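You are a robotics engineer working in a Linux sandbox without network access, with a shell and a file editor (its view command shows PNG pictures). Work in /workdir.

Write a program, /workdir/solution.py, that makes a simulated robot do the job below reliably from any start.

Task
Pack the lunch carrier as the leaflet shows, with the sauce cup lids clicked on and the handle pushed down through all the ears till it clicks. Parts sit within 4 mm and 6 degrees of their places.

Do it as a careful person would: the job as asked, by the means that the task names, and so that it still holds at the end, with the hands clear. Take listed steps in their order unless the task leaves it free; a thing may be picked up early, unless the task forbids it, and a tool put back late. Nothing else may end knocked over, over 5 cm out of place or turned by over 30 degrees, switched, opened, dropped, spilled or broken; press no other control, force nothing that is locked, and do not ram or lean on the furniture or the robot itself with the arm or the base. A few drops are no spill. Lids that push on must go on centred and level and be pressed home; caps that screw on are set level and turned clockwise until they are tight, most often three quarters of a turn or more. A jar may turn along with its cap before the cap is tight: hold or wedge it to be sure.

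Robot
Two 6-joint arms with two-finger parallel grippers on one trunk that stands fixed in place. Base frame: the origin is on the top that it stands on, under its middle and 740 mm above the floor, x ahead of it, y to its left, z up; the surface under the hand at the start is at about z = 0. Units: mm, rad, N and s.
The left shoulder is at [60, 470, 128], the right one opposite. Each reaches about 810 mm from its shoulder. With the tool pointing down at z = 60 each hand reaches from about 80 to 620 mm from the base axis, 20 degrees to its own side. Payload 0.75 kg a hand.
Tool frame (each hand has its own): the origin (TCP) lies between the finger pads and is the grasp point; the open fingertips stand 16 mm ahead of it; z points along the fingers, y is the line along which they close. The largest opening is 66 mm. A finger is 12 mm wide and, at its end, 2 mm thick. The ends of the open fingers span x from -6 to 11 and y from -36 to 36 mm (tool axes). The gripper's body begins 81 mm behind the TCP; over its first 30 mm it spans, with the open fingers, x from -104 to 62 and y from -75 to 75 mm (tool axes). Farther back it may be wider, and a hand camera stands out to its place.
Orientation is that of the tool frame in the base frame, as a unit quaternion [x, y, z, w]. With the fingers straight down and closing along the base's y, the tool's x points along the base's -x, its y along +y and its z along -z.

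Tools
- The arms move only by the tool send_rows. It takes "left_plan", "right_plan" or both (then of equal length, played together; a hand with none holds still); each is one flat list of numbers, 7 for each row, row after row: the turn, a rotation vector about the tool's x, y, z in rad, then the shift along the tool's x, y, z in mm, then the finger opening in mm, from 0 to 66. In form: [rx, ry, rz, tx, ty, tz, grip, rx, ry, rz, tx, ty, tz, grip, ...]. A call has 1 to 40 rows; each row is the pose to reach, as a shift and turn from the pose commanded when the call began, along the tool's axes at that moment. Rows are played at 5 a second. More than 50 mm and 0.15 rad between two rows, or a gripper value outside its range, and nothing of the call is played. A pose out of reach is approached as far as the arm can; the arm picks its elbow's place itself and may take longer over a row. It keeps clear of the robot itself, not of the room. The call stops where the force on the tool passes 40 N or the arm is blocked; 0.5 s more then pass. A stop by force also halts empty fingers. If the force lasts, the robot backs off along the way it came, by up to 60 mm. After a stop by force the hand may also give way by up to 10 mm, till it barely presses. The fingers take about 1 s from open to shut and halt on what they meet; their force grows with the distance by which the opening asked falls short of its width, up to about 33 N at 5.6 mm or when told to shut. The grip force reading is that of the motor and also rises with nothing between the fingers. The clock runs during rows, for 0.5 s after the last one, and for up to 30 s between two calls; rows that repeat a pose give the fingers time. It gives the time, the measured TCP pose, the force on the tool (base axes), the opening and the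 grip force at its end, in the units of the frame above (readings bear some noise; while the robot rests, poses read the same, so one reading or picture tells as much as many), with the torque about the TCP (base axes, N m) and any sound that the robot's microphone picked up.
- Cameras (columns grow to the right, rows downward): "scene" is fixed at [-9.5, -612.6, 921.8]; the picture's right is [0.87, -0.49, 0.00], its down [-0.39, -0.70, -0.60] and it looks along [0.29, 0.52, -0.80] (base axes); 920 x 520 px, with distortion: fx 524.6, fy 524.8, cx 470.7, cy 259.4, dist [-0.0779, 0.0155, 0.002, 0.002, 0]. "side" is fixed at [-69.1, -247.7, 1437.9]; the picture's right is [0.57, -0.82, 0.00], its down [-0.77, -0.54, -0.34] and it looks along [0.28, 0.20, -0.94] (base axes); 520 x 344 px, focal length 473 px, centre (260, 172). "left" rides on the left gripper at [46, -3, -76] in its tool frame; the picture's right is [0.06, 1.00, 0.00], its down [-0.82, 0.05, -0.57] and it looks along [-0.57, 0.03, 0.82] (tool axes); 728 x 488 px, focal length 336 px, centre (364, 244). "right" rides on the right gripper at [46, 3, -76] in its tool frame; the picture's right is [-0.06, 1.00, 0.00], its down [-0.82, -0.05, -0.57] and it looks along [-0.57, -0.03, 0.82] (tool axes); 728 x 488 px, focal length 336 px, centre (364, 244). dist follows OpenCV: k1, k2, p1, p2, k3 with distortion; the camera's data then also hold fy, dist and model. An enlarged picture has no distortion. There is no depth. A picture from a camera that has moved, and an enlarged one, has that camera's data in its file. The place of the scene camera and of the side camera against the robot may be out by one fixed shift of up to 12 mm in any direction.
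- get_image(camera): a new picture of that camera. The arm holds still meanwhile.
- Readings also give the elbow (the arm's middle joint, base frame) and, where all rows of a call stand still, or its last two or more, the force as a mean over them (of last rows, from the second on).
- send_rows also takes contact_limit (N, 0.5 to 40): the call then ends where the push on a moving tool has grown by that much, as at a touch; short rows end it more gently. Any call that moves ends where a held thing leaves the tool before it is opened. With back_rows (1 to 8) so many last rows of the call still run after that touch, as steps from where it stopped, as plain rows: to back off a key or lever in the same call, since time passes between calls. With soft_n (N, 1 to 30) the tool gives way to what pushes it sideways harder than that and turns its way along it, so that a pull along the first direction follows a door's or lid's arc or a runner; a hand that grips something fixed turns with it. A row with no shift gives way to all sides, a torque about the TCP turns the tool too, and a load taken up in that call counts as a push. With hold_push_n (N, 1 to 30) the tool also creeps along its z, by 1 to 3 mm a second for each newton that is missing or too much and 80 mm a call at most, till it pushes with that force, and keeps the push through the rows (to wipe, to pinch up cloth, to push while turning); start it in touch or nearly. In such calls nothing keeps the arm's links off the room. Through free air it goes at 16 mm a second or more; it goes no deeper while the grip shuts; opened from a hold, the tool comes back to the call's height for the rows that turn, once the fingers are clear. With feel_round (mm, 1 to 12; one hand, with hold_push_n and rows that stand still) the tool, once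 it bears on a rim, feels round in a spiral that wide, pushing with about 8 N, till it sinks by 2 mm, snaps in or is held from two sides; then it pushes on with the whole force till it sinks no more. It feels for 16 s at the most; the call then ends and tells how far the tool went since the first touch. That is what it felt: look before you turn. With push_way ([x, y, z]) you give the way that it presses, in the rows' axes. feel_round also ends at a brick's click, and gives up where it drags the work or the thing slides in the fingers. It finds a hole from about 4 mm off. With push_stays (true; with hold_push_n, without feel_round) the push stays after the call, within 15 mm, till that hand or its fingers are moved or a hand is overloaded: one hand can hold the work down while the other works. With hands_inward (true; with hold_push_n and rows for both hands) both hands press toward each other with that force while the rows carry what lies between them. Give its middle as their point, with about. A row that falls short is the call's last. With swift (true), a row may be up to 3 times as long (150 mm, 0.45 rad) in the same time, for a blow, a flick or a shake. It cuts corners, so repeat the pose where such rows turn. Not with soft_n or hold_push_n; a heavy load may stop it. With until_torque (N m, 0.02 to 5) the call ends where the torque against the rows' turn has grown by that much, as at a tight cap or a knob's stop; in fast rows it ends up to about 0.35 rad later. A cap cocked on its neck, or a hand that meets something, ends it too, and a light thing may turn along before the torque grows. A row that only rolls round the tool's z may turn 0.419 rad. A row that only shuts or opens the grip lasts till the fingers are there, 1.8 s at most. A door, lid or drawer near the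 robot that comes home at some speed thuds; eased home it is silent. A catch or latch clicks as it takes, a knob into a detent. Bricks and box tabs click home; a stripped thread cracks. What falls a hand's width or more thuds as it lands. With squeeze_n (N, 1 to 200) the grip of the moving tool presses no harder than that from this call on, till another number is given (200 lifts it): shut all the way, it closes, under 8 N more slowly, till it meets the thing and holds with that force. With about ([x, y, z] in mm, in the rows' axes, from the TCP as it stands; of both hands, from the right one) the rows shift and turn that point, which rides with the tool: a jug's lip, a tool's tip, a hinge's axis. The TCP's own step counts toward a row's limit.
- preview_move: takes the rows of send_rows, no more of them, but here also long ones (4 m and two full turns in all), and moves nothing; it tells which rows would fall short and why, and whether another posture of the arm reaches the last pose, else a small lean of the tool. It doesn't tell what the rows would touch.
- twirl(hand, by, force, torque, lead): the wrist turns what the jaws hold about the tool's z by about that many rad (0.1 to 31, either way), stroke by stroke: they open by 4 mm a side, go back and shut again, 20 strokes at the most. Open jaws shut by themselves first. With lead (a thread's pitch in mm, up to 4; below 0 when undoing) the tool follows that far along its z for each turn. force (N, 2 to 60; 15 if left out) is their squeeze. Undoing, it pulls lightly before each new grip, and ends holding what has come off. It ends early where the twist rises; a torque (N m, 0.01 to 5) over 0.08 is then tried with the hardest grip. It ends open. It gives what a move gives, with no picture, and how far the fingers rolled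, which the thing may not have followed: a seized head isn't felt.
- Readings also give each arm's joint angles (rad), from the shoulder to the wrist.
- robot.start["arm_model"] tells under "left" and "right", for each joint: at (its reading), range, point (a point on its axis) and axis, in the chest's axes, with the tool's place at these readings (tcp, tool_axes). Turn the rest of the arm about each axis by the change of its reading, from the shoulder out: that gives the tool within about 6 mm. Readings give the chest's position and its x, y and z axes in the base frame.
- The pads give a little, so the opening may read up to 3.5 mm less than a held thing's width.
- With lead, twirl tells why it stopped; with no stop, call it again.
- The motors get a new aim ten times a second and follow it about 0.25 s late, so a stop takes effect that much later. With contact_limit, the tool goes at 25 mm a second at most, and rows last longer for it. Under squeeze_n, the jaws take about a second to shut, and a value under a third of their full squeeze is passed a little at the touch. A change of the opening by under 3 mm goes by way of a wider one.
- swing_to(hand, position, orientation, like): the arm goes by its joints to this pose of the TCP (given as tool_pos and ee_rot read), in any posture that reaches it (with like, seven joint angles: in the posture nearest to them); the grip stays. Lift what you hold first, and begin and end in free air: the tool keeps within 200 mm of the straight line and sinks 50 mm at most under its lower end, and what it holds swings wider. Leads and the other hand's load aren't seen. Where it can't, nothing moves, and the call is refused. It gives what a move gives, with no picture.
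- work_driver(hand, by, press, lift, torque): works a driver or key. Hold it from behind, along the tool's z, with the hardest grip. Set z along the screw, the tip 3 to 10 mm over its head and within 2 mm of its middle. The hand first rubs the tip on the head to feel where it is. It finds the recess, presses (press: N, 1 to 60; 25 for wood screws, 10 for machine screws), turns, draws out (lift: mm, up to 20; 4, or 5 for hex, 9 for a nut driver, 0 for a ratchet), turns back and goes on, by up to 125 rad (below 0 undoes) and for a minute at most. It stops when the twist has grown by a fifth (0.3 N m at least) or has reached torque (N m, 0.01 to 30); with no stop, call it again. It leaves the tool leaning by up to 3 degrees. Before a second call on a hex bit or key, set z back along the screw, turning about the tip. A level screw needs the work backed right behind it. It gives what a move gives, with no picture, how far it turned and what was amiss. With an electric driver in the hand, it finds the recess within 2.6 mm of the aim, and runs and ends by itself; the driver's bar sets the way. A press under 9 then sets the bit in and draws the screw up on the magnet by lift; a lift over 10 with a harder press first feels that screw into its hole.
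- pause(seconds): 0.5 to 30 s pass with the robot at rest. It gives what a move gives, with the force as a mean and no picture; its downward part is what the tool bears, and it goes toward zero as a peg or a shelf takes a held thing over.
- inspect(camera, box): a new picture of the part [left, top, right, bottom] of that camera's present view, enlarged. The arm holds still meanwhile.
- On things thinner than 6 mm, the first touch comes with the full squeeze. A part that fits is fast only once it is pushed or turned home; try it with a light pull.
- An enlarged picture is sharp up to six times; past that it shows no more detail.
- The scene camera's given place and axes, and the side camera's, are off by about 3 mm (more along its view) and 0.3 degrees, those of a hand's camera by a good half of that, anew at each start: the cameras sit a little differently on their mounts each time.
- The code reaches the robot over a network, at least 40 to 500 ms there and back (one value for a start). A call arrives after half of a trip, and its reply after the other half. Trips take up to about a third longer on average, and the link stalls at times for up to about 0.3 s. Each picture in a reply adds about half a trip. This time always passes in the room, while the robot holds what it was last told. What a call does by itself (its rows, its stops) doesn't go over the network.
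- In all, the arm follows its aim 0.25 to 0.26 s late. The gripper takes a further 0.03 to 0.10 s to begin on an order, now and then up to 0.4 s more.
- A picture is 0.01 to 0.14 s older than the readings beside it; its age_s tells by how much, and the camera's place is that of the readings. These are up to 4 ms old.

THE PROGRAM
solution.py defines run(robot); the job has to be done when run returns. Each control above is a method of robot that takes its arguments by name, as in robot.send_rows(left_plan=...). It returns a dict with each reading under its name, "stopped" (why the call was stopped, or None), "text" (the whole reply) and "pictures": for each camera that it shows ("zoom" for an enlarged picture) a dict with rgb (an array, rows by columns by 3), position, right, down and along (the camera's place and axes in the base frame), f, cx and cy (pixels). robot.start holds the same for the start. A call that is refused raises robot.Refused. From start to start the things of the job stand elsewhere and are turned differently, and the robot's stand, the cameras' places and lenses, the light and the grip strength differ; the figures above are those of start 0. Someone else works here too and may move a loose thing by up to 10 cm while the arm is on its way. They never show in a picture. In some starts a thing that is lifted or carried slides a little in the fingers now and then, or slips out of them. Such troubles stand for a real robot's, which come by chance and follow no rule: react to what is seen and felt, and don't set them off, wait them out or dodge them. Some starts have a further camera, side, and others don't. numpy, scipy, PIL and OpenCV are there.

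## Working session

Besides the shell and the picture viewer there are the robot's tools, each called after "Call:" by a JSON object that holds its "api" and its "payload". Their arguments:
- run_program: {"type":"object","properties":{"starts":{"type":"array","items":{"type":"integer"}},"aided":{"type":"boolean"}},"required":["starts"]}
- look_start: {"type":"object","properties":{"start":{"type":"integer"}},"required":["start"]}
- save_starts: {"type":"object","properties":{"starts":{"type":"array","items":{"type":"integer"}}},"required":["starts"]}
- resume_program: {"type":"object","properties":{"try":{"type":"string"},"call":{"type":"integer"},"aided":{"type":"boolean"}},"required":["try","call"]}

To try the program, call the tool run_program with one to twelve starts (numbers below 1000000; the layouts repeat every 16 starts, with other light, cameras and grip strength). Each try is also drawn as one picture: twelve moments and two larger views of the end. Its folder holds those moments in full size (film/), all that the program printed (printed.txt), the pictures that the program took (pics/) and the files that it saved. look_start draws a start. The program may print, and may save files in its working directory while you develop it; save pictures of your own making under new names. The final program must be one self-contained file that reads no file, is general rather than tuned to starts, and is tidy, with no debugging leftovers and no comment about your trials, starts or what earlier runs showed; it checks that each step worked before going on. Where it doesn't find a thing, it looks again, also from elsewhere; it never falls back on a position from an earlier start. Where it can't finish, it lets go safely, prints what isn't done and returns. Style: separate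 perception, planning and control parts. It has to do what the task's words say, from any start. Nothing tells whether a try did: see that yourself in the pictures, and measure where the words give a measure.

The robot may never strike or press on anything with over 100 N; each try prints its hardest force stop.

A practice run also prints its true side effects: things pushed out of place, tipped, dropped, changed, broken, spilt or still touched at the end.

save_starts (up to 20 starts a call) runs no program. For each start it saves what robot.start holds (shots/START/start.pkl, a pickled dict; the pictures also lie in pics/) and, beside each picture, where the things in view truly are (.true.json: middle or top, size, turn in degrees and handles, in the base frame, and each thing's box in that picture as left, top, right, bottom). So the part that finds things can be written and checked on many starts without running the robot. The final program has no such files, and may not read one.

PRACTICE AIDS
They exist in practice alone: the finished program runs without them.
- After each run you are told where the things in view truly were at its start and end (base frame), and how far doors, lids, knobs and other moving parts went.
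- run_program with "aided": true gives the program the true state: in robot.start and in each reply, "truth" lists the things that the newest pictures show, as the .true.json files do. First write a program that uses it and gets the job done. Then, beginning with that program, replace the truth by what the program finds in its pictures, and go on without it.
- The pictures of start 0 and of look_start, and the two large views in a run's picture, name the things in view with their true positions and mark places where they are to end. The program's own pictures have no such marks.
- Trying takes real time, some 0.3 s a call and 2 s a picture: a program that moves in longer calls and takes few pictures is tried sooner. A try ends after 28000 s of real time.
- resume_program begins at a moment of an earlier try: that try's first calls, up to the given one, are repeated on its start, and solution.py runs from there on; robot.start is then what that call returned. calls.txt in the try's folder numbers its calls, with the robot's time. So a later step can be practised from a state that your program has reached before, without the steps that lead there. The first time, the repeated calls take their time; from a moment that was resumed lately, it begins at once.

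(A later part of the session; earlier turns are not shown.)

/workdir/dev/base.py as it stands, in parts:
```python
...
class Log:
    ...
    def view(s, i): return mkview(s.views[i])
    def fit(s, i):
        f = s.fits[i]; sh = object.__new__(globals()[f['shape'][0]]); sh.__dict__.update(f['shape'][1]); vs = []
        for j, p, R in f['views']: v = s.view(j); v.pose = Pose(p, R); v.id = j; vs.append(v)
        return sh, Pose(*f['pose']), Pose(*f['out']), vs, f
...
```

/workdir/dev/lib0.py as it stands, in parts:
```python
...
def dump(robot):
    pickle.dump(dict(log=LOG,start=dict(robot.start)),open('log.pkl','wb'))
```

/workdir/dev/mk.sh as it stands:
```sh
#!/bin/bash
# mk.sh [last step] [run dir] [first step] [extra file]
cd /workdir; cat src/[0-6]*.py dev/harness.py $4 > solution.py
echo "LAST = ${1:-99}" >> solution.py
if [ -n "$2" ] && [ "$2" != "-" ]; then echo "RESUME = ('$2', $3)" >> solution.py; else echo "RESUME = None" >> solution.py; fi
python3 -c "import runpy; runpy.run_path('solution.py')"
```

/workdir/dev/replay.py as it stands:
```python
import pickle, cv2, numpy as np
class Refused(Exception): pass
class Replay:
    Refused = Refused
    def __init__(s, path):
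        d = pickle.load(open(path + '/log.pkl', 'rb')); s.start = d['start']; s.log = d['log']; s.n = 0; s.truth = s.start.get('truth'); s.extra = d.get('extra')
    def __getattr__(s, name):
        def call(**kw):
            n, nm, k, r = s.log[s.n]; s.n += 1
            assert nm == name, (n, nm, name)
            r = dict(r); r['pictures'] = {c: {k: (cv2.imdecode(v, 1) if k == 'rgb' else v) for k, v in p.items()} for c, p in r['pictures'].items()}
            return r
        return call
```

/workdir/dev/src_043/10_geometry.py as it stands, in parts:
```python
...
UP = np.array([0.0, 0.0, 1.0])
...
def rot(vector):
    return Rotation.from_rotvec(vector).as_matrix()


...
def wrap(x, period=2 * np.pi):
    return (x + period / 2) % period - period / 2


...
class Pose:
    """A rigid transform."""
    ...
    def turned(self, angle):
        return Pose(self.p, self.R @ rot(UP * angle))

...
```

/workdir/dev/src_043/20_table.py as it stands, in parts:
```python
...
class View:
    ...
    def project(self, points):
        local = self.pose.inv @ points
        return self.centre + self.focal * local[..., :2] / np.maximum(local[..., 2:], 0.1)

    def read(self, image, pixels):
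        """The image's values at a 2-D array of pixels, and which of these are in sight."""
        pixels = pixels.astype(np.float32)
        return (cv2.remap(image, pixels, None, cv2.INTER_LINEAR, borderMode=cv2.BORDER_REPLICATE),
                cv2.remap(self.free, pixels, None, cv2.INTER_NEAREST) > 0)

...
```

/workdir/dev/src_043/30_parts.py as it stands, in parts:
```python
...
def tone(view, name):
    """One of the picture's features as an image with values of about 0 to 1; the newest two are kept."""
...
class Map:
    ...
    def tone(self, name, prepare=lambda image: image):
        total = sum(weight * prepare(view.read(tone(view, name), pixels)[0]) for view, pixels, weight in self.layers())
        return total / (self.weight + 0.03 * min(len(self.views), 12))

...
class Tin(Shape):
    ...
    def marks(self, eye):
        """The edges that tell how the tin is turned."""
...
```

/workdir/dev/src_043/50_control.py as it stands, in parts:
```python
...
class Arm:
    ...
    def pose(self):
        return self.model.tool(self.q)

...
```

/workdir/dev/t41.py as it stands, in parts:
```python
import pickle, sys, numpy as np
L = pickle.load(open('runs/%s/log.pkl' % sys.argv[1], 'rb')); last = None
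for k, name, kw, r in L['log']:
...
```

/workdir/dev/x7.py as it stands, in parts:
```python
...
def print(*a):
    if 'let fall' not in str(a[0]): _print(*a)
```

View /workdir/view/a.png

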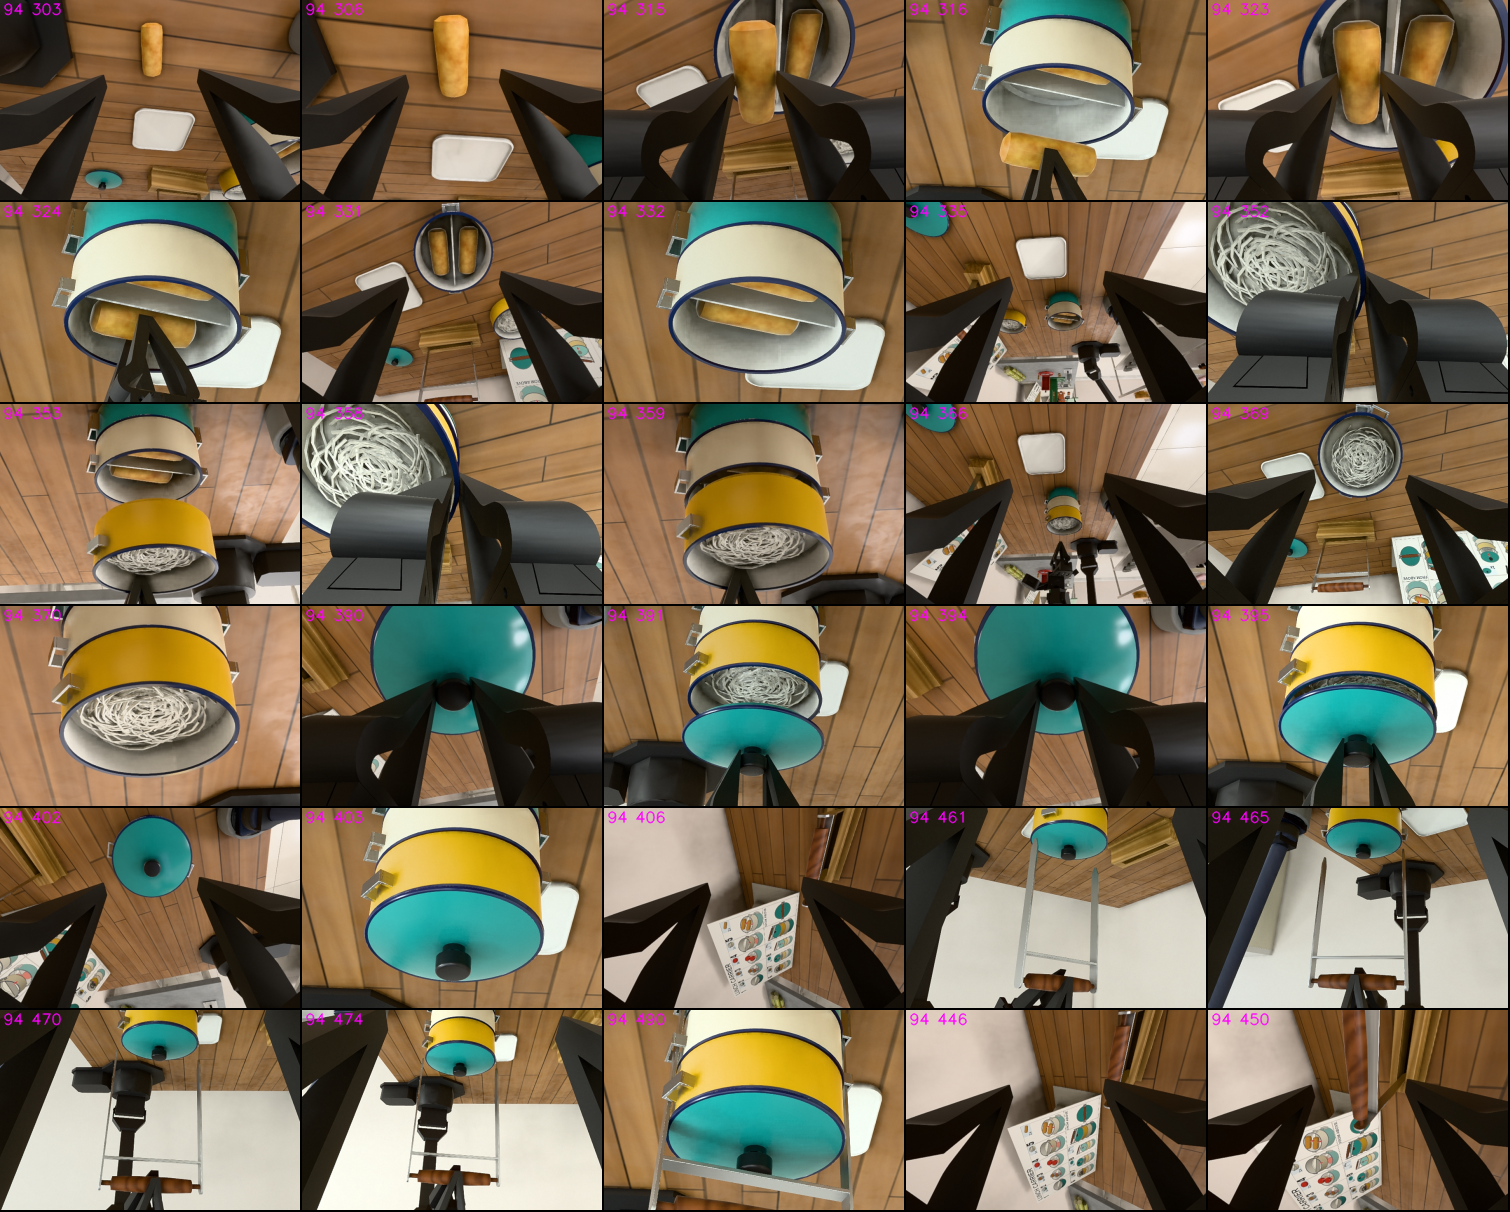

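```bash
cd /workdir; sed -n '1,/^class Cup(/p' src/30_parts.py
```

```text
# ======================================================================================
# Perception: the parts
# ======================================================================================

def tone(view, name):
    """One of the picture's features as an image with values of about 0 to 1; the newest two are kept."""
    if name not in view.tones:
        for old in list(view.tones)[:-1]:
            del view.tones[old]
        r, g, b = cv2.split(cv2.GaussianBlur(view.rgb.astype(np.float32), (0, 0), 0.7) + 8)
        wr, wg, wb = np.exp(view.wood)

        def redder():
            return (r - g) / np.maximum(r - b, 0.3 * (wr - wb)) - (wr - wg) / (wr - wb)

        def slopes():
            return [cv2.Sobel(np.log(c + 25), cv2.CV_32F, dx, 1 - dx) for c in (r, g, b) for dx in (0, 1)]

        view.tones[name] = {
            "contrast": lambda: np.log1p(2 * np.linalg.norm(slopes(), axis=0)),
            "light": lambda: g / wg,
            "steel": lambda: b / wg,
            "navy": lambda: ramp(b / r, 0.65, 1.0) * ramp(g / wg, 1.1, 0.75),
            "pale": lambda: ramp(abs(np.log(r / b)), 0.7, 0.4) * ramp(g / wg, 0.6, 0.9),
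            "red": lambda: ramp((r - 1.7 * g + 0.7 * b) / r, 0.3, 0.7) * ramp(b / r, 0.75, 0.6),
            "teal": lambda: ramp((g - r) / wg, 0.1, 0.6),
            "yellow": lambda: ramp(redder(), -0.12, -0.2) * ramp(b / g, 0.6, 0.4),
            "rosewood": lambda: ramp(redder(), 0.03, 0.11) * ramp(redder(), 0.38, 0.3) * ramp(b / r, 0.75, 0.6),
            "warm": lambda: ramp(b / r, 0.8, 0.4),
            "golden": lambda: ramp(b / r * wr / wb, 2.1, 0.9),
            "crust": lambda: ramp((r + 2 * g - 3 * b) / (wr + 2 * wg - 3 * wb), 0.95, 1.6),
        }[name]().astype(np.float32)
    return view.tones[name]


class Edge:
    """A stretch of a part's outline: a thin line of a tone, or the border of an area of it.

    The tone lies to the left of the tangents; a border is shifted to the right by swell."""

    def __init__(self, points, tangents, name, line=0.0, swell=0.0, least=0.15):
        self.points, self.tangents = points, np.broadcast_to(tangents, points.shape)
        self.name, self.line, self.swell, self.least = name, line, swell, least

    @staticmethod
    def circle(radius, z, name, count=90, **more):
        angles = np.linspace(0, 2 * np.pi, count, endpoint=False)
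        return Edge(radius * heading(angles) + z * UP, heading(angles + np.pi / 2), name, **more)

    @staticmethod
    def strokes(ends, name, count=6, **more):
        ends = np.array(ends, float)
        points = np.linspace(ends[:, 0], ends[:, 1], count, axis=1).reshape(-1, 3)
        return Edge(points, np.repeat(unit(ends[:, 1] - ends[:, 0]), count, 0), name, **more)

    @staticmethod
    def silhouette(body, eye, name, count=70, **more):
        """The outline of a convex cloud of points as seen from the eye."""
        along = unit(body.mean(0) - eye)
        right = unit(np.cross(along, (0.6, 0.8, 0.01)))
        flat = (body - eye) @ np.c_[right, np.cross(right, along)] / ((body - eye) @ along)[:, None]
        corners = cv2.convexHull((1000 * flat).astype(np.float32), returnPoints=False)[:, 0]
        corners = np.r_[corners, corners[0]]
        run = np.r_[0, np.cumsum(np.linalg.norm(np.diff(flat[corners], axis=0), axis=1))]
        at = np.interp(np.linspace(0, run[-1], count, endpoint=False), run, np.arange(len(run)))
        sides = np.diff(body[corners], axis=0)[at.astype(int)]
        return Edge(body[corners[at.astype(int)]] + sides * (at % 1)[:, None], unit(sides), name, **more)

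    def only(self, keep):
        return Edge(self.points[keep], self.tangents[keep], self.name, self.line, self.swell, self.least)

    def match(self, pose, view, reach):
        """Looks for the edge within reach mm of its expected place.

        Gives rows of (part point, normal and offset of the plane it was seen in), scaled by their
        precision, and how many points were in sight."""
        world = pose @ self.points
        ahead = (view.pose.inv @ world)[:, 2] > 20
        if not ahead.any():
            return np.zeros((0, 7)), 0
        world, tangents = world[ahead], self.tangents[ahead] @ pose.R.T
        rays = world - view.pose.p
        distance = np.linalg.norm(rays, axis=1, keepdims=True)
        across = unit(np.cross(rays, tangents))
        pixel = float(np.median(distance)) / view.focal[0]
        step = max(pixel / 2, 0.1)
        side = int(round(max(self.line + pixel, 1.3 * pixel, 0.5) / step))
        offsets = step * np.arange(-int(reach / step) - side - 1, int(reach / step) + side + 2)
        probes = world[:, None] + across[:, None] * (offsets + self.swell)[:, None]
        values, seen = view.read(tone(view, self.name), view.project(probes))
        values = cv2.blur(values, (side // 2 * 2 + 1, 1))
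        before, middle, after = values[:, :-2 * side], values[:, side:-side], values[:, 2 * side:]
        response = middle - (before + after) / 2 - abs(before - after) / 3 if self.line else before - after
        offsets = offsets[side:-side]
        best = 1 + (response * (1 - 0.4 * (offsets / offsets[-1]) ** 2))[:, 1:-1].argmax(1)
        low, top, high = (response[np.arange(len(best)), best + i] for i in (-1, 0, 1))
        found = offsets[best] + step * np.clip(0.5 * (high - low) / np.maximum(2 * top - low - high, 1e-6), -1, 1)
        normals = unit(np.cross(rays + across * found[:, None], tangents))
        planes = np.c_[normals, normals @ view.pose.p] / np.hypot(0.15 + distance / 2500, 0.3 * pixel)
        seen = (seen & ~view.screen(view.pose.inv @ probes) if view.screen else seen).all(1)
        good = seen & (top > self.least) & (abs(found) < reach)
        return np.c_[self.points[ahead], planes][good], int(seen.sum())


def fit_outline(shape, pose, views, spread, reaches=(5.0, 2.5, 1.5)):
    """Fits a shape's outline to the pictures; spread is the doubt about its pose, as a twist.

    Gives the pose, the share of the outline in sight that agrees with it, and the pose's covariance."""
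    prior, x = np.diag(np.array(spread, float) ** -2.0), np.zeros(6)
    for reach in reaches:
        now = pose.moved(x)
        matches = [edge.match(now, view, reach) for view in views for edge in shape.outline(now.inv @ view.pose.p)]
        matches = [(rows, count) for rows, count in matches if count]
        if sum(len(rows) for rows, _ in matches) < 12:
            return pose, 0.0, np.linalg.inv(prior)
        rows = np.vstack([rows for rows, _ in matches])

        def misses(x):
            return (pose.moved(x) @ rows[:, :3] * rows[:, 3:6]).sum(1) - rows[:, 6]

        x, info = robust_solve(misses, x, 4 * prior, [2 * reach, reach, reach / 1.5, reach / 1.5])
    share = (abs(misses(x)) < 2.5).sum() / sum(count for _, count in matches)
    return pose.moved(x), share, np.linalg.inv(info / 4 + prior)


class Map:
    """Pictures laid over each other as seen from above, at the height of a part's telling feature."""

    def __init__(self, views, area, z, step):
        self.views, self.z, self.step = views, z, step
        self.grid = level_grid(np.add(area, (-70, 70, -70, 70)), z, step).astype(np.float32)
        self.weight = sum(weight for _, _, weight in self.layers())
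        self.seen = (self.weight > 0.1).astype(np.float32)

    def layers(self):
        """Each picture with the pixels and weights of the map's cells, one at a time to save memory."""
        strips = np.array_split(self.grid, 16)
        for view in self.views:
            pixels = np.vstack([view.project(strip).astype(np.float32) for strip in strips])
            span = np.vstack([((strip - view.pose.p) ** 2).sum(-1) for strip in strips])
            span = span / max(view.pose.p[2] - self.z, 1.0) / view.focal[0]
            yield view, pixels, view.read(view.free, pixels)[1] * ramp(span, 1.8 + self.step, 1.2).astype(np.float32)

    def tone(self, name, prepare=lambda image: image):
        total = sum(weight * prepare(view.read(tone(view, name), pixels)[0]) for view, pixels, weight in self.layers())
        return total / (self.weight + 0.03 * min(len(self.views), 12))

    def offsets(self, reach):
        steps = self.step * np.arange(-int(reach / self.step) - 1, int(reach / self.step) + 2)
        return np.meshgrid(steps, steps, indexing="ij")

    def mean(self, image, mask, least=0.55):
        """The image's mean under a sliding mask, lessened where little of the mask is in sight."""
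        kernel = (mask / mask.sum()).astype(np.float32)
        total, seen = (cv2.filter2D(a, -1, kernel, borderType=cv2.BORDER_CONSTANT)
                       for a in (image * self.seen, self.seen))
        return total / np.maximum(seen, least)

    def ring(self, image, inner, outer, least=0.55):
        radius = np.hypot(*self.offsets(outer))
        return self.mean(image, (radius >= inner) & (radius <= outer), least)

    def bar(self, image, length, width, border):
        """How well a bar of this size stands out at its best turn, and that turn."""
        x, y = self.offsets(np.hypot(length, width) / 2 + 3 * border)
        turns, scores = np.radians(np.arange(0, 180, 12)), []
        for turn in turns:
            out = np.maximum(abs(x * np.cos(turn) + y * np.sin(turn)) - length / 2,
                             abs(y * np.cos(turn) - x * np.sin(turn)) - width / 2)
            scores.append(self.mean(image, out < 0, 0.8) - self.mean(image, abs(out - 1.5 * border) < border / 2, 0.3))
        return np.max(scores, 0), turns[np.argmax(scores, 0)]


def widened(image):
    return cv2.dilate(image, cv2.getStructuringElement(cv2.MORPH_CROSS, (3, 3)))


def thin_lines(image):
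    lines = cv2.morphologyEx(image, cv2.MORPH_TOPHAT, cv2.getStructuringElement(cv2.MORPH_ELLIPSE, (7, 7)))
    return widened(ramp(lines, 0.08, 0.25))


def spindle(stations, z, flatness=1.0):
    """Points on a round body along the x axis; stations are (x, radius) for one half of it."""
    angles = np.linspace(0, 2 * np.pi, 32, endpoint=False)
    return np.array([(sign * x, radius * np.cos(a), z + flatness * radius * np.sin(a))
                     for x, radius in stations for sign in (-1, 1) for a in angles])


class Shape:
    """What a kind of part looks like. Its origin is the middle of its foot.

    score() tells where a map at the height level, with cells step mm wide, shows it (above least);
    outline() gives the edges that a camera sees from a place in the part's own frame, and enough is
    the share of them that has to agree with the pictures."""

    step, least, enough = 2.0, 0.4, 0.35
    round = clicks = False
    foot = 0.0
    play_in_hand = (3, 1.0, 3, 0.04, 0.08, 0.02)

    def hull(self):
        return rod(0 * UP, self.height * UP, self.radius)

    def columns(self):
        """Upright cylinders that enclose the part, as rows of x, y, top and radius."""
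        return np.array([[0, 0, self.height, self.radius]])

    def feet(self):
        """The points that have to be over their places when the part is set down."""
        return np.outer([0] if self.round else [-1, 1], (self.radius, 0, 0))

    def like_turns(self):
        """Turns about the upright that leave it as it is."""
        return np.radians(np.arange(0, 360, 15 if self.round else 180))

    def fit(self, pose, views, *how):
        return fit_outline(self, pose, views, *how)

    def turn(self, pose, views):
        return pose

    def rest(self, pose, views):
        return pose


class Tin(Shape):
    """A tin; its x axis runs through the ears."""

    radius, height, level, least = 62.0, 52.0, 51.0, 0.3
    RIM, BEAD, FLOOR, PITCH, DIVIDER, EAR = 59.25, 1.75, 7.0, 46.3, 36.5, 42.0

    def __init__(self, colour, divided=True):
        self.colour, self.divided = colour, divided

    def score(self, chart):
        navy = chart.tone("navy", widened)
        rim = chart.ring(navy, 58, 60.5, 0.45) - chart.ring(navy, 49, 53, 0.2)
        return rim * ramp(chart.ring(chart.tone("pale"), 50, 55, 0.2), 0.2, 0.5), None

    def columns(self):
        return np.array([[0, 0, self.height, self.radius], [60, 0, self.EAR, 14], [-60, 0, self.EAR, 14]])

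    def _clear_of_wall(self, points, eye):
        on_rim = points + (eye - points) * (self.level - points[..., 2:]) / (eye[2] - points[..., 2:])
        return np.linalg.norm(on_rim[..., :2], axis=-1)

    def hides(self, points, eye):
        """Which points in the tin lie behind its wall or its divider."""
        way = points[..., 1] / (points[..., 1] - eye[1] + 1e-9)
        behind = (way > 0) & (way < 1) & (points[..., 2] + way * (eye[2] - points[..., 2]) < self.DIVIDER + 1)
        return behind | (points[..., 2] < self.level) & (self._clear_of_wall(points, eye) > 56.5)

    def marks(self, eye):
        """The edges that tell how the tin is turned."""
        bars = ([[(68.6, -8, self.EAR), (68.6, 8, self.EAR)]]
                + [[(62.5, y, self.EAR), (66.5, y, self.EAR)] for y in (-10.2, 10.2)])
        ears = Edge.strokes(np.vstack([bars, np.multiply(bars, (-1, -1, 1))]), "steel", line=1.0, least=0.08)
        edges = [ears.only(self._clear_of_wall(ears.points, eye) > 62.5)]
        if self.divided:
            wall = Edge.strokes([[(-53, 0, self.DIVIDER), (53, 0, self.DIVIDER)]], "light", 40, line=1.0, least=0.03)
            edges.append(wall.only(self._clear_of_wall(wall.points, eye) < 55))
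        return edges

    def outline(self, eye):
        return [Edge.circle(self.RIM, 50.9, "light", swell=-self.BEAD)] + self.marks(eye)

    def turn(self, pose, views):
        """The pose turned about the tin's axis to where its marks show best."""
        def strength(turned, view):
            total = 0.0
            for edge in self.marks(turned.inv @ view.pose.p):
                if len(edge.points):
                    sides = edge.points[:, None] + np.cross(edge.tangents, UP)[:, None] * np.array([[-3], [0], [3]])
                    values, seen = view.read(tone(view, edge.name), view.project(turned @ sides))
                    lines = values[:, 1] - 0.75 * values[:, ::2].max(1) - 0.25 * values[:, ::2].min(1)
                    total += (np.clip(lines, -0.05, 0.2) * seen.all(1)).sum()
            return total

        tried = [pose.turned(turn) for turn in np.radians(np.arange(-90, 90, 1.5))]
        return max(tried, key=lambda turned: sum(strength(turned, view) for view in views))

    def likeness(self, pose, views):
        """How much of the wall in sight has this tin's colour."""
        total, count = 0.0, 1
        for view in views:
            wall, eye = Edge.circle(59, 26, self.colour).points, pose.inv @ view.pose.p
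            wall = wall[((eye - wall)[:, :2] * wall[:, :2]).sum(1) > 59 * 0.25 * eye[2]]
            if len(wall):
                values, seen = view.read(tone(view, self.colour), view.project(pose @ wall)[None])
                total, count = total + values[seen].sum(), count + seen.sum()
        return total / count


class UpturnedCup(Shape):
    """A cup on its mouth. Its steel shows only where it mirrors the ceiling."""

    radius, height, level, step, least, enough, round = 22.0, 31.0, 31.0, 1.0, 0.45, 0.45, True
    WALL = 21.0
    BODY = rod(0 * UP, height * UP, WALL, 32)

    def score(self, chart):
        pale = chart.tone("pale")
        return chart.ring(pale, 0, 13, 0.7) - chart.ring(pale, 29, 35, 0.2), None

    def sheen(self, eye, rays):
        """How bright the cup is along rays from the eye."""
        hits = eye + rays * (self.height - eye[2]) / rays[:, 2:]
        return ramp(np.hypot(*hits[:, :2].T), 20.3, 18.3)

    def fit(self, pose, views, *how):
        """Fits the pattern of brightness, whose borders are too soft for an outline."""
        patches = []
        for view in views:
            points = Pose(pose.p + self.WALL * UP, view.pose.R) @ level_grid((-34, 35, -34, 35), 0, 2.0)
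            values, seen = view.read(tone(view, "steel"), view.project(points))
            if seen.mean() > 0.6 and (view.pose.inv @ pose.p)[2] > 50:
                patches.append((view.pose.p, unit(points[seen] - view.pose.p),
                                unit(values[seen] - values[seen].mean())))

        def placed(x):
            return pose.moved(np.array([x[0], x[1], 0, 0, 0, x[2] / self.WALL]))

        def likeness(x):
            local = placed(x).inv
            sheens = [(self.sheen(local @ eye, rays @ local.R.T), values) for eye, rays, values in patches]
            likes = [max(unit(sheen - sheen.mean()) @ values, 0) ** 4 for sheen, values in sheens]
            return sum(sorted(likes)[-4:]) / len(views[:4])

        x = fmin(lambda x: -likeness(x), np.zeros(3), xtol=0.1, ftol=0.01, disp=False, initial_simplex=5 * np.eye(4, 3))
        return placed(x), likeness(x), np.zeros((6, 6))


class LyingCup(UpturnedCup):
    """A cup on its side; its x axis points out of its mouth."""

    radius, height, level, round = 27.0, 43.0, 40.0, False
    END = 15.5
    BODY = spindle([(END, 21.0)], 21.0)

    def like_turns(self):
        return [0.0]

    def sheen(self, eye, rays):
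        eye = eye - self.WALL * UP
        a, b = (rays[:, 1:] ** 2).sum(1), rays[:, 1:] @ eye[1:]
        inside = b ** 2 - a * (eye[1:] @ eye[1:] - self.WALL ** 2)
        hits = eye - rays * ((b + np.sqrt(np.maximum(inside, 0))) / a)[:, None]
        normals = unit(hits * (0, 1, 1))
        mirrored = rays[:, 2] - 2 * (rays * normals).sum(1) * normals[:, 2]
        return ramp(inside / a, 0, 50) * ramp(abs(hits[:, 0]) - self.END, 1, -1) * ramp(mirrored, -0.8, 0.3)

    def _mouth(self, pose, view):
        """Above zero if the front end looks open: mottled from ahead, grey from above. The bottom is plain brown."""
        end = level_grid((-12, 13, -12, 13), self.END, 1.0)[..., [2, 0, 1]] + self.WALL * UP
        light, warm = (view.read(tone(view, name), view.project(pose @ end))[0] for name in ("light", "warm"))
        facing = unit(pose.inv @ view.pose.p - end[12, 12])[0]
        if facing > 0.5:
            return ramp(np.log(light * light[::-1, ::-1]).std(), 0.07, 0.15) - 0.5
        return (0.12 < facing < 0.35) * (ramp(warm.mean(), 1.0, 0.4) - 0.5)

    def turn(self, pose, views):
        pose = max((self.fit(pose.turned(turn), views) for turn in np.arange(0, 3.1, 0.63)), key=lambda fit: fit[1])[0]
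        views = [view for view in views if self.fit(pose, [view])[1] > 0.1]
        return max((pose, pose.turned(np.pi)), key=lambda turned: sum(self._mouth(turned, view) for view in views))


class Cup(Shape):
```

```bash
cd /workdir; cat dev/replay.py; python3 - <<'E'
import cv2, glob, numpy as np
ims=[cv2.imread(glob.glob('runs/043_start94/pics/%03d_*.png'%n)[0]) for n in (338,341,369,370)]
ims=[cv2.resize(i,(728,488)) for i in ims]
cv2.imwrite('view/a.png',np.vstack([np.hstack(ims[:2]),np.hstack(ims[2:])]))
E
ls runs/043_start94; cat runs/043_start94/pics/338_left.json | head -c 600
```

```text
import pickle, cv2, numpy as np
class Refused(Exception): pass
class Replay:
    Refused = Refused
        d = pickle.load(open(path + '/log.pkl', 'rb')); s.start = d['start']; s.log = d['log']; s.n = 0; s.truth = s.start.get('truth'); s.extra = d.get('extra')
    def __getattr__(s, name):
        def call(**kw):
            n, nm, k, r = s.log[s.n]; s.n += 1
            assert nm == name, (n, nm, name)
            r = dict(r); r['pictures'] = {c: {k: (cv2.imdecode(v, 1) if k == 'rgb' else v) for k, v in p.items()} for c, p in r['pictures'].items()}
            return r
        return call
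calls.txt
film
film.png
pics
printed.txt
solution.py
{"position": [370.0, 94.7, 275.8], "right": [0.1171, 0.9927, 0.0286], "down": [0.8187, -0.1128, 0.563], "along": [0.5621, -0.0426, -0.8259], "f": 335.9, "cx": 364.0, "cy": 244.0, "age_s": 0.028}
```

View /workdir/view/a.png

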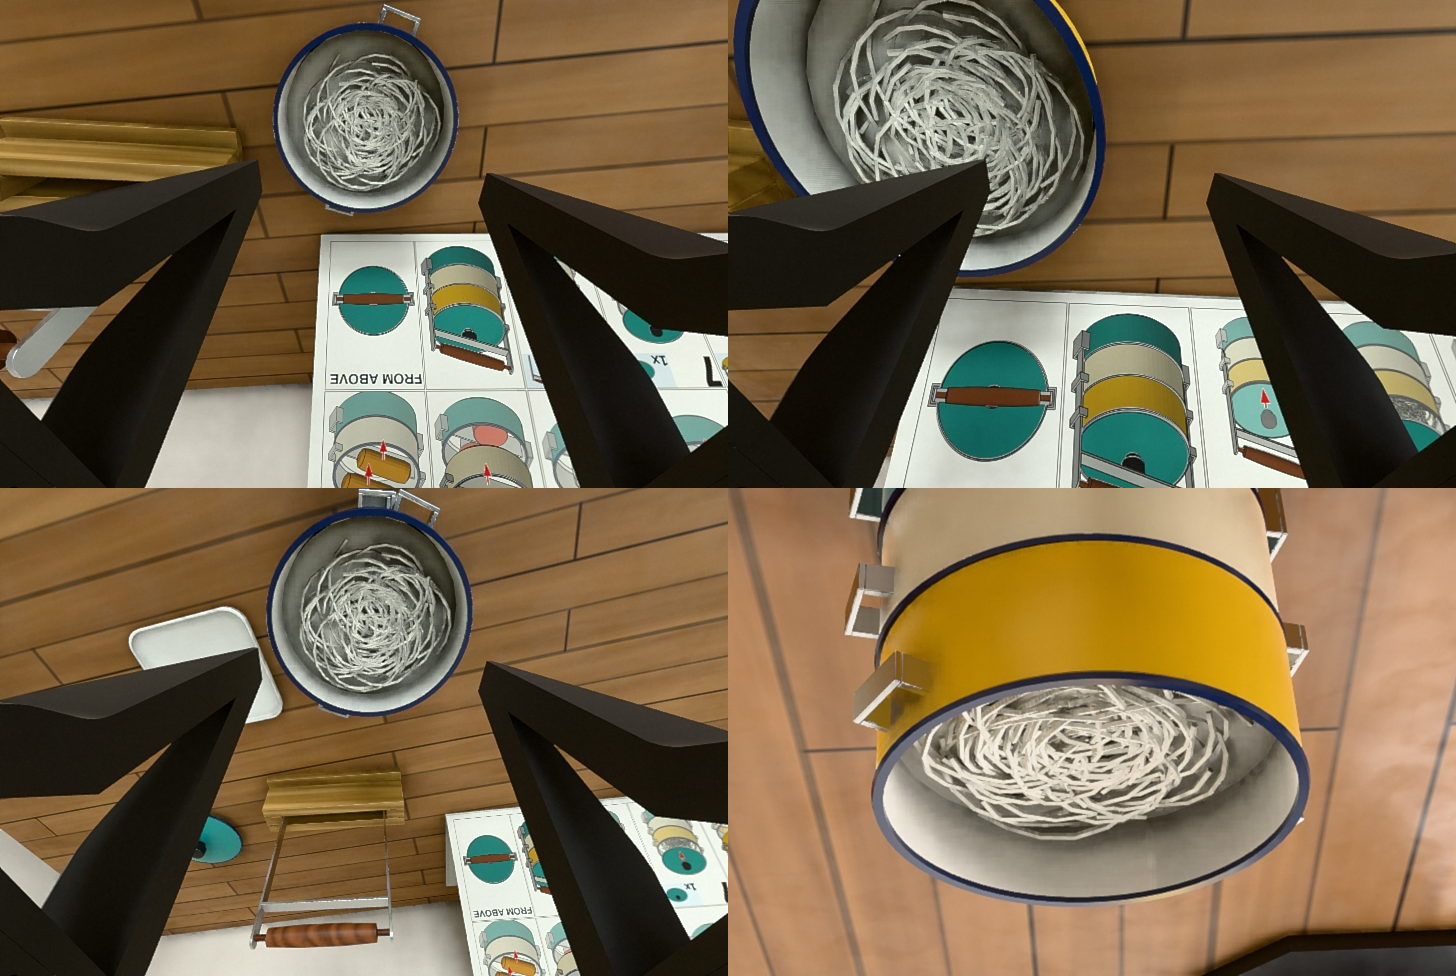

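```bash
cd /workdir; dev/mk.sh 1 - 0; ls -d runs/*/log.pkl | cut -d/ -f2 | cut -d_ -f1 | uniq -c | awk '{printf "%s:%s ", $2, $1}'; du -sh runs; df -h /workdir | tail -1; cat dev/base.py; cat dev/t46.py
```

```text
014:1 015:6 016:8 018:1 019:1 020:12 021:2 023:3 024:12 025:12 029:3 030:8 031:6 034:2 035:6 036:1 038:4 039:3 040:5 041:4 042:4 29G	runs
/dev/vda        252G   31G   51G  38% /
import sys, time, glob, pickle; sys.path.insert(0, 'dev')
exec(''.join(open(f).read() for f in sorted(glob.glob('src/*.py'))))
np.set_printoptions(suppress=True, linewidth=200, precision=2)
def mkview(d):
    rgb = d['rgb'] if d['rgb'].ndim == 3 else cv2.imdecode(d['rgb'], 1)
    v = View(dict(rgb=rgb, f=d['f'][0], fy=d['f'][1], cx=d['c'][0] + .5, cy=d['c'][1] + .5, position=d['p'], right=d['R'][:, 0], down=d['R'][:, 1], along=d['R'][:, 2]))
    v.free = d['free'] if d['free'].shape == rgb.shape[:2] else cv2.imdecode(d['free'], 0); v.wood = d['wood']; return v
def loadsv(n):
    vs, tr = pickle.load(open('dev/sv_%s.pkl' % n, 'rb')); return [mkview(d) for d in vs], tr
def sheet(ims, cols, path='view/a.png'):
    ims = [im if im.ndim == 3 else np.dstack([im] * 3) for im in ims]
    h = max(i.shape[0] for i in ims); w = max(i.shape[1] for i in ims)
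    ims = [np.pad(i, ((0, h - i.shape[0] + 2), (0, w - i.shape[1] + 2), (0, 0))) for i in ims]
    while len(ims) % cols: ims.append(ims[0] * 0)
    cv2.imwrite(path, np.clip(np.vstack([np.hstack(ims[i:i + cols]) for i in range(0, len(ims), cols)]), 0, 255).astype(np.uint8)[..., ::-1])
def draw(v, shape, pose, size=260, base=None, reach=2.5, margin=1.35):
    c = pose @ (0, 0, shape.height / 2); px = v.project(c); r = margin * max(shape.radius, shape.height / 2) * v.focal[0] / max((v.pose.inv @ c)[2], 20)
    if (v.pose.inv @ c)[2] < 20 or (px < -r / 3).any() or (px > v.size + r / 3).any(): return None
    r = min(r, 400)
    k = size / 2 / r; M = np.array([[k, 0, size / 2 - k * px[0]], [0, k, size / 2 - k * px[1]]])
    src = v.rgb if base is None else np.dstack([np.clip(tone(v, base) * 200, 0, 255).astype(np.uint8)] * 3)
    im = cv2.warpAffine(src, M, (size, size), flags=cv2.INTER_CUBIC)
    if hasattr(shape, 'outline'):
        for e in shape.outline(pose.inv @ v.pose.p):
            if not len(e.points): continue
            w = pose @ e.points; w = w + e.swell * unit(np.cross(w - v.pose.p, e.tangents @ pose.R.T))
            for q in v.project(w): cv2.circle(im, tuple(int(a) for a in np.clip((M[:, :2] @ q + M[:, 2]) * 16, -1e6, 1e6)), 10, (0, 255, 0), -1, cv2.LINE_AA, 4)
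    return im
class Log:
    def __init__(s, run):
        s.__dict__ = pickle.load(open(glob.glob('runs/%s*' % run.replace('_', '_start') if '_' not in run else 'runs/' + run.replace('_', '_start'))[0] + '/log.pkl', 'rb'))
    def view(s, i): return mkview(s.views[i])
    def fit(s, i):
        f = s.fits[i]; sh = object.__new__(globals()[f['shape'][0]]); sh.__dict__.update(f['shape'][1]); vs = []
        for j, p, R in f['views']: v = s.view(j); v.pose = Pose(p, R); v.id = j; vs.append(v)
        return sh, Pose(*f['pose']), Pose(*f['out']), vs, f
def label(im, t):
    im = np.ascontiguousarray(im); cv2.putText(im, t, (3, 14), 0, 0.5, (255, 0, 255), 1, cv2.LINE_AA); return im
exec(open('dev/base.py').read())
import re, collections
res = collections.Counter()
for d in sorted(glob.glob('runs/02[45]_*')):
    L = Log(d[5:].replace('_start', '_')); lines = open(d + '/log.txt').read().split('\n'); got = []
    for l in lines:
        m = re.match(r'STEP (\d+) .* after call (\d+)', l)
        if not m or not 2 <= int(m.group(1)) <= 11: continue
        k, n = int(m.group(1)), int(m.group(2))
        ii = [i for i, f in enumerate(L.fits) if f['n'] == n and f['shape'][0] == 'Tin' and len(f['views']) == 2]
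        if not ii or k in got: continue
        got.append(k); sh, _, tin, vs, f = L.fit(ii[-1])
        for there, j in ((True, k - 2), (False, k - 1)):
            sc = Scene()
            if j in (0, 10): continue
            sc.tins[0].seat = Pose.flat((*tin.p[:2], 0), tin.yaw)
            for p in sc.in_order[:j]: p.pose = p.place; p.packed = True; p.clicked = p.shape.clicks
            part = sc.in_order[j]; sc.search_carrier(part, vs[0]); res[part.name, there, part.packed] += 1
            if there != part.packed: print(d, k, part.name, there, part.pose and (part.place.inv @ part.pose).p)
for k in sorted(res): print(k, res[k])
```

Call:
{"api": "run_program", "payload": {"starts": [94], "aided": true}}

```text
start 94: the program ran to its end; ended at 105 s after 64 calls; force stops 0; side effects: none; picture: runs/044_start94/film.png
truly, at the start (base frame, mm): teal tin middle [227.0, -20.0, 26.0], turned 20.0 degrees; cream tin middle [171.0, 169.0, 26.0], turned -63.0 degrees; yellow tin middle [436.0, 87.0, 26.0], turned 157.0 degrees; tin lid middle [508.0, -342.0, 17.0], turned 11.0 degrees; sauce cup middle [386.0, 290.0, 16.0], turned 111.0 degrees; spring roll middle [90.0, -166.0, 13.0], turned -29.0 degrees; sauce cup middle [314.0, 219.0, 16.0], turned -99.0 degrees; spring roll middle [73.0, -243.0, 13.0], turned -171.0 degrees; sauce cup lid middle [298.0, 330.0, 6.0], turned 57.0 degrees; sauce cup lid middle [472.0, 259.0, 6.0], turned -13.0 degrees; carrier handle middle [457.0, -109.0, 107.0], turned -98.0 degrees; leaflet middle [658.0, 235.0, 133.0], turned -95.0 degrees; square dish middle [257.0, -195.0, 4.0], turned -90.0 degrees
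truly, at the end (base frame, mm): teal tin middle [204.0, -4.0, 26.0], turned -17.0 degrees; cream tin middle [171.0, 169.0, 26.0], turned -63.0 degrees; yellow tin middle [436.0, 87.0, 26.0], turned 157.0 degrees; tin lid middle [508.0, -342.0, 17.0], turned 11.0 degrees; sauce cup middle [386.0, 290.0, 16.0], turned 111.0 degrees; spring roll middle [90.0, -166.0, 13.0], turned -29.0 degrees; sauce cup middle [314.0, 219.0, 16.0], turned -99.0 degrees; spring roll middle [73.0, -243.0, 13.0], turned -171.0 degrees; sauce cup lid middle [298.0, 330.0, 6.0], turned 57.0 degrees; sauce cup lid middle [472.0, 259.0, 6.0], turned -13.0 degrees; carrier handle middle [457.0, -109.0, 107.0], turned -98.0 degrees; square dish middle [257.0, -195.0, 4.0], turned -90.0 degrees; handle holder middle [460.0, -110.0, 25.0], turned -98.0 degrees
sur 1 | calls 64 real 170
```

```bash
cd /workdir; cat > dev/t49.py <<'E'
exec(open('dev/base.py').read())
L = Log('044_94'); ims = []
for i, f in enumerate(L.fits):
    if f['shape'][0] == 'Tin' and f['shape'][1]['colour'] == 'yellow':
        sh, p, o, vs, f = L.fit(i); print(i, f['n'], len(vs), p.p, round(np.degrees(p.yaw), 1), '->', o.p, round(np.degrees(o.yaw), 1), round(f['share'], 2))
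E
python3 dev/t49.py
cat > dev/t50.py <<'E'
# heading error of the yellow tin in all logged runs, fit by fit, against the truth
exec(open('dev/base.py').read())
for d in sorted(glob.glob('runs/0[2-4]*/log.pkl')):
    d = d[5:-8]
    if int(d[:3]) < 24 or int(d[:3]) > 36: continue
    L = Log(d.replace('_start', '_')); out = []
    for i, f in enumerate(L.fits):
        if f['shape'][0] == 'Tin' and f['shape'][1]['colour'] == 'yellow' and f['share'] > 0.35:
            o = Pose(*f['out']); tr = [t for j, _, _ in f['views'] for t in (L.views[j]['truth'] or []) if t['name'] == 'yellow tin']
            if not tr or np.hypot(*(o.p - tr[-1]['centre'])[:2]) > 15: continue
            out.append('%d:%.0f' % (len(f['views']), np.degrees(wrap(o.yaw - np.radians(tr[-1]['yaw']), np.pi))))
    if out: print(d, ' '.join(out))
E
python3 dev/t50.py | cut -c1-150
```

```text
2 33 16 [432.  78.   0.] 0.0 -> [432.06  76.97   0.05] -4.9 0.69
3 33 16 [432.06  76.97   0.05] -22.9 -> [431.8   77.09   0.05] -22.8 0.84
30 53 2 [431.8   77.09   0.05] -22.8 -> [431.8   77.09   0.05] -22.8 0.0
31 53 2 [431.8   75.09   0.  ] 0.0 -> [431.8   75.09   0.  ] 0.0 0.0
32 53 2 [431.8   75.09   0.  ] -9.0 -> [432.74  75.51  -0.  ] -7.6 0.64
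024_start21 16:-88 16:0 2:1 1:0 1:0 2:0 2:-0 2:-0 2:-1
024_start23 16:-89 16:1 2:1 1:1 1:1 2:1 2:-0 2:-0 2:-1
024_start28 16:-18 16:-0 16:-0 1:-0 1:-0 2:-0 2:-1 2:-1 2:-1
024_start33 16:82 16:0 2:-2 1:1 1:1 2:1 2:-1 2:-1 2:-1
024_start34 16:-0 16:-0 1:-0 1:-0 2:-0 2:-0 2:-0 2:-0
024_start36 16:-65 16:-0 1:-1 1:-1 2:-1 2:-1 2:-1 2:-1
024_start37 2:-1
024_start38 16:-86 16:-0 2:-1 16:-0 1:-0 1:-0 2:-0 2:-1 2:-1 2:-1
024_start39 16:85 16:0 2:1 1:1 1:1 2:1 2:-1 2:-1 2:-1
024_start40 16:48 16:-0 2:-0 1:0 1:0 2:0 2:-1 2:-1 2:-1
025_start123460 16:-65 16:0 1:-1 1:-1 2:-1 2:-1 2:-1 2:-1
025_start41 16:-37 16:0 2:-2 1:0 1:0 2:0 2:-1 2:-1 2:-1
025_start42 16:-83 16:-0 1:-0 1:-0 2:-0 2:-1 2:-1 2:-0
025_start43 16:-87 16:1 2:1 1:1 1:1 2:1 2:-1 2:-1 2:-0
025_start44 16:-18 16:-0 16:0 1:-0 1:-0 2:-0 2:-1 2:-1 2:-1
025_start45 16:-81 16:0 1:-1 1:-1 2:-0 2:-0 2:-0 2:-0
025_start46 16:18 16:0 1:0 1:0 2:-0 2:-1 2:-1 2:-0
025_start47 16:12 16:-1 1:-0 1:-0 2:-0 2:-1 2:-1
025_start48 16:-0 16:0 2:-0 1:0 1:0 2:0 2:-0 2:-0 2:-0
025_start500001 16:83 16:0 2:-1 1:1 1:1 2:1 2:-0 2:-0 2:-1
025_start700002 16:-0 16:-0 1:-0 1:-0 2:-0 2:-1 2:-1 2:-1
025_start900003 16:-89 16:1 2:1 1:-0 1:-0 2:0 2:-1 2:-1 2:-1
029_start53 16:-88 16:-0 2:0 16:-0 1:0 1:0 2:1 2:-1 2:-1 2:-1
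029_start55 16:85 16:0 16:0 2:0 1:1 1:1 2:1 16:83 16:-0 1:0 1:0 2:0 2:-0 2:-0 2:-0
030_start34 16:-0 16:-0 16:-0 16:-0 16:-0 16:-0
030_start39 16:85 16:0 16:0 16:0 16:0 16:0 16:0 16:0 16:0 16:0 16:0 16:0 16:0 16:0 16:0 16:0 16:0 16:0
030_start41 16:-36 16:-0 16:0 16:0 16:0 16:0 16:0 16:-0 16:0
030_start43 16:-84 16:1 16:0 16:0 16:1 16:0 16:1 16:1 16:0 16:1 16:1 16:0 16:0 16:1 16:0
030_start44 16:-18 16:-0 16:0 16:0 16:-0 16:0 16:0 16:-0 16:0 16:0 16:-0 16:0 16:0 16:-0 16:-0 16:0 16:-0
030_start47 16:17 16:-1 16:-1 16:-1 16:-0 16:-1 16:-1 16:-0 16:-1 16:-1 16:-1 16:-1 16:-1 16:-0 16:-0 16:-1 16:-0 16:-1
030_start55 16:85 16:0 16:0 16:-0 16:0 16:0 16:0 16:0
031_start39 16:85 16:0 16:0 16:0 16:0
031_start43 16:-87 16:1 16:1 16:0 16:1 16:0 16:0 16:1
031_start44 16:-18 16:-0 16:0 16:0 16:-0 16:0
031_start47 16:17 16:-0 16:-1 16:-1 16:-1 16:-0
031_start55 16:85 16:0 16:0 16:0 16:0 16:0 16:0
034_start42027 16:-84 16:1 2:1 16:0 16:0
034_start97025 16:80 16:0 2:-3
035_start23 16:87 16:1 2:1
035_start40 16:47 16:0 2:0
035_start42 16:-82 16:0
035_start42027 16:-86 16:1 2:1 16:1 16:1
035_start48 16:0 16:0 2:-1 16:0 16:-0
036_start2 16:-0 16:-0
```

```bash
cd /workdir; sed -n '/^class Pose/,/^class Chain/p' src/10_geometry.py; sed -n '/^class Cup(/,/^class Roll(/p' src/30_parts.py; tail -16 src/30_parts.py
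```

```text
class Pose:
    """A rigid transform."""

    def __init__(self, p=(0, 0, 0), R=np.eye(3)):
        self.p = np.array(p, float)
        self.R = np.array(R, float)

    @staticmethod
    def flat(p, yaw=0.0):
        return Pose(p, rot(UP * yaw))

    def __matmul__(self, other):
        if isinstance(other, Pose):
            return Pose(self.p + self.R @ other.p, self.R @ other.R)
        return np.asarray(other, float) @ self.R.T + self.p

    @property
    def inv(self):
        return Pose(-self.p @ self.R, self.R.T)

    @property
    def yaw(self):
        return np.arctan2(self.R[1, 0], self.R[0, 0])

    @property
    def tilt(self):
        return np.arccos(np.clip(self.R[2, 2], -1, 1))

    def raised(self, height):
        return Pose(self.p + UP * height, self.R)

    def backed(self, distance):
        return self @ Pose(-UP * distance)

    def turned(self, angle):
        return Pose(self.p, self.R @ rot(UP * angle))

    def moved(self, twist):
        """Shifted by twist[:3] and turned about its own origin by twist[3:], in world axes."""
        return Pose(self.p + twist[:3], rot(twist[3:]) @ self.R)

    def twist_to(self, other):
        return np.r_[other.p - self.p, rotvec(other.R @ self.R.T)]


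def pointing(p, yaw, lean=0.0, toward=None):
    """A tool pose with the fingers down and the camera facing yaw; the fingers lean toward a heading."""
    toward = yaw if toward is None else toward
    return Pose(p, rot(heading(toward - np.pi / 2) * lean) @ rot(UP * yaw) @ np.diag([-1.0, 1.0, -1.0]))


def gap(a, b):
    """Distance of two poses seen from above."""
    return float(np.hypot(*(a.p - b.p)[:2]))


def robust_solve(residuals, x, prior, scales):
    """Least squares that ignores outliers; prior is the information matrix about x = 0.

    Gives the solution and the information that the residuals hold about it."""
    x = np.array(x, float)
    for scale in scales:
        r = residuals(x)
        J = np.stack([(residuals(x + d) - r) / 1e-5 for d in 1e-5 * np.eye(len(x))], 1)
        weighted = J.T / (scale * (1 + (r / scale) ** 2 / 4)) ** 2
        info = weighted @ J
        x -= np.linalg.solve(info + prior, weighted @ r + prior @ x)
    return x, info


class Chain:
class Cup(Shape):
    radius, height, level, step, round = 22.0, 31.0, 31.0, 1.0, True

    def score(self, chart):
        lines = chart.tone("steel", thin_lines)
        return chart.ring(lines, 20.7, 21.9, 0.7) - 1.5 * chart.ring(lines, 0, 16, 0.2), None

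    def outline(self, eye):
        return [Edge.circle(21.3, self.height, "steel", 60, line=0.7, least=0.08)]


class PackedCup(Cup):
    def score(self, chart):
        warm = chart.tone("warm") - chart.tone("red")
        return chart.ring(warm, 0, 19, 0.7) - chart.ring(warm, 22, 26, 0.2), None

    def outline(self, eye):
        return [Edge.circle(20.5, self.height, "warm", 60)]


class CupLid(Shape):
    radius, height, level, least, round, clicks = 25.0, 11.5, 7.0, 0.3, True, True
    SEAT = 23.0

    def score(self, chart):
        red = chart.tone("red")
        return chart.ring(red, 0, 23, 0.7) - chart.ring(red, 29, 36, 0.2), None

    def outline(self, eye):
        top, foot = (Edge.circle(self.radius, z, "red", 60) for z in (self.height - 0.5, 0.5))
        facing = top.points[:, :2] @ eye[:2] > self.radius ** 2
        shiny = unit(eye - foot.points)[:, 2] > 0.88
        return [top.only(~facing), foot.only(facing & ~shiny)]


class TinLid(Shape):
    radius, height, level, round = 61.0, 34.0, 10.0, True
    KNOB = 26 * UP

    def score(self, chart):
        teal = chart.tone("teal")
        return chart.ring(teal, 25, 57) - chart.ring(teal, 63, 70, 0.2), None

    def outline(self, eye):
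        return [Edge.circle(59.0, 7.3, "teal")]


class Roll(Shape):


def candidates(shape, views, area=WORK_AREA, foot=0.0):
    """Poses at which the pictures show the shape, each with its score, the likeliest first."""
    chart = Map(views, area, foot + shape.level, shape.step)
    score, turns = shape.score(chart)
    x, y = chart.grid[..., 0], chart.grid[..., 1]
    score = score * ((x > area[0]) & (x < area[1]) & (y > area[2]) & (y < area[3]))
    found = []
    while score.max() > shape.least:
        at = np.unravel_index(score.argmax(), score.shape)
        found.append((score[at], Pose.flat((x[at], y[at], foot), 0.0 if turns is None else turns[at])))
        score = score * (np.hypot(x - x[at], y - y[at]) > shape.radius)
    return found
```

```bash
cd /workdir; cat > dev/t51.py <<'E'
# strength of the tins' marks at the right heading and at the best wrong one
exec(open('dev/base.py').read())
import collections
def strength(self, turned, view):
    total = 0.0
    for edge in self.marks(turned.inv @ view.pose.p):
        if len(edge.points):
            sides = edge.points[:, None] + np.cross(edge.tangents, UP)[:, None] * np.array([[-3], [0], [3]])
            values, seen = view.read(tone(view, edge.name), view.project(turned @ sides))
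            lines = values[:, 1] - 0.75 * values[:, ::2].max(1) - 0.25 * values[:, ::2].min(1)
            total += (np.clip(lines, -0.05, 0.2) * seen.all(1)).sum()
    return total
A = np.arange(-90, 90, 1.5); out = []
for d in sorted(glob.glob('runs/%s/log.pkl' % sys.argv[1])):
    d = d[5:-8]; L = Log(d.replace('_start', '_'))
    for i, f in enumerate(L.fits):
        if f['shape'][0] == 'Tin' and f['share'] > 0.3 and len(f['views']) < 5 and tuple(f['spread'])[0] != 5:
            sh, p, o, vs, f = L.fit(i)
            s = np.array([[strength(sh, o @ Pose(R=rot((0, 0, np.radians(a)))), v) for v in vs] for a in A])
            kind = 'hand' if o.R[2, 2] < 0 else 'stack' if o.p[2] > 20 else 'table'
            out.append((d, i, sh.colour, kind, len(vs), f['share'], s))
pickle.dump(out, open('/tmp/marks_%s.pkl' % sys.argv[2], 'wb'))
E
(timeout 560 python3 dev/t51.py '024_*' a &  timeout 560 python3 dev/t51.py '025_*' b; wait); ls -la /tmp/marks*
```

```text
-rw-r--r-- 1 agent agent 573542 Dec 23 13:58 /tmp/marks_a.pkl
-rw-r--r-- 1 agent agent 553985 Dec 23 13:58 /tmp/marks_b.pkl
```

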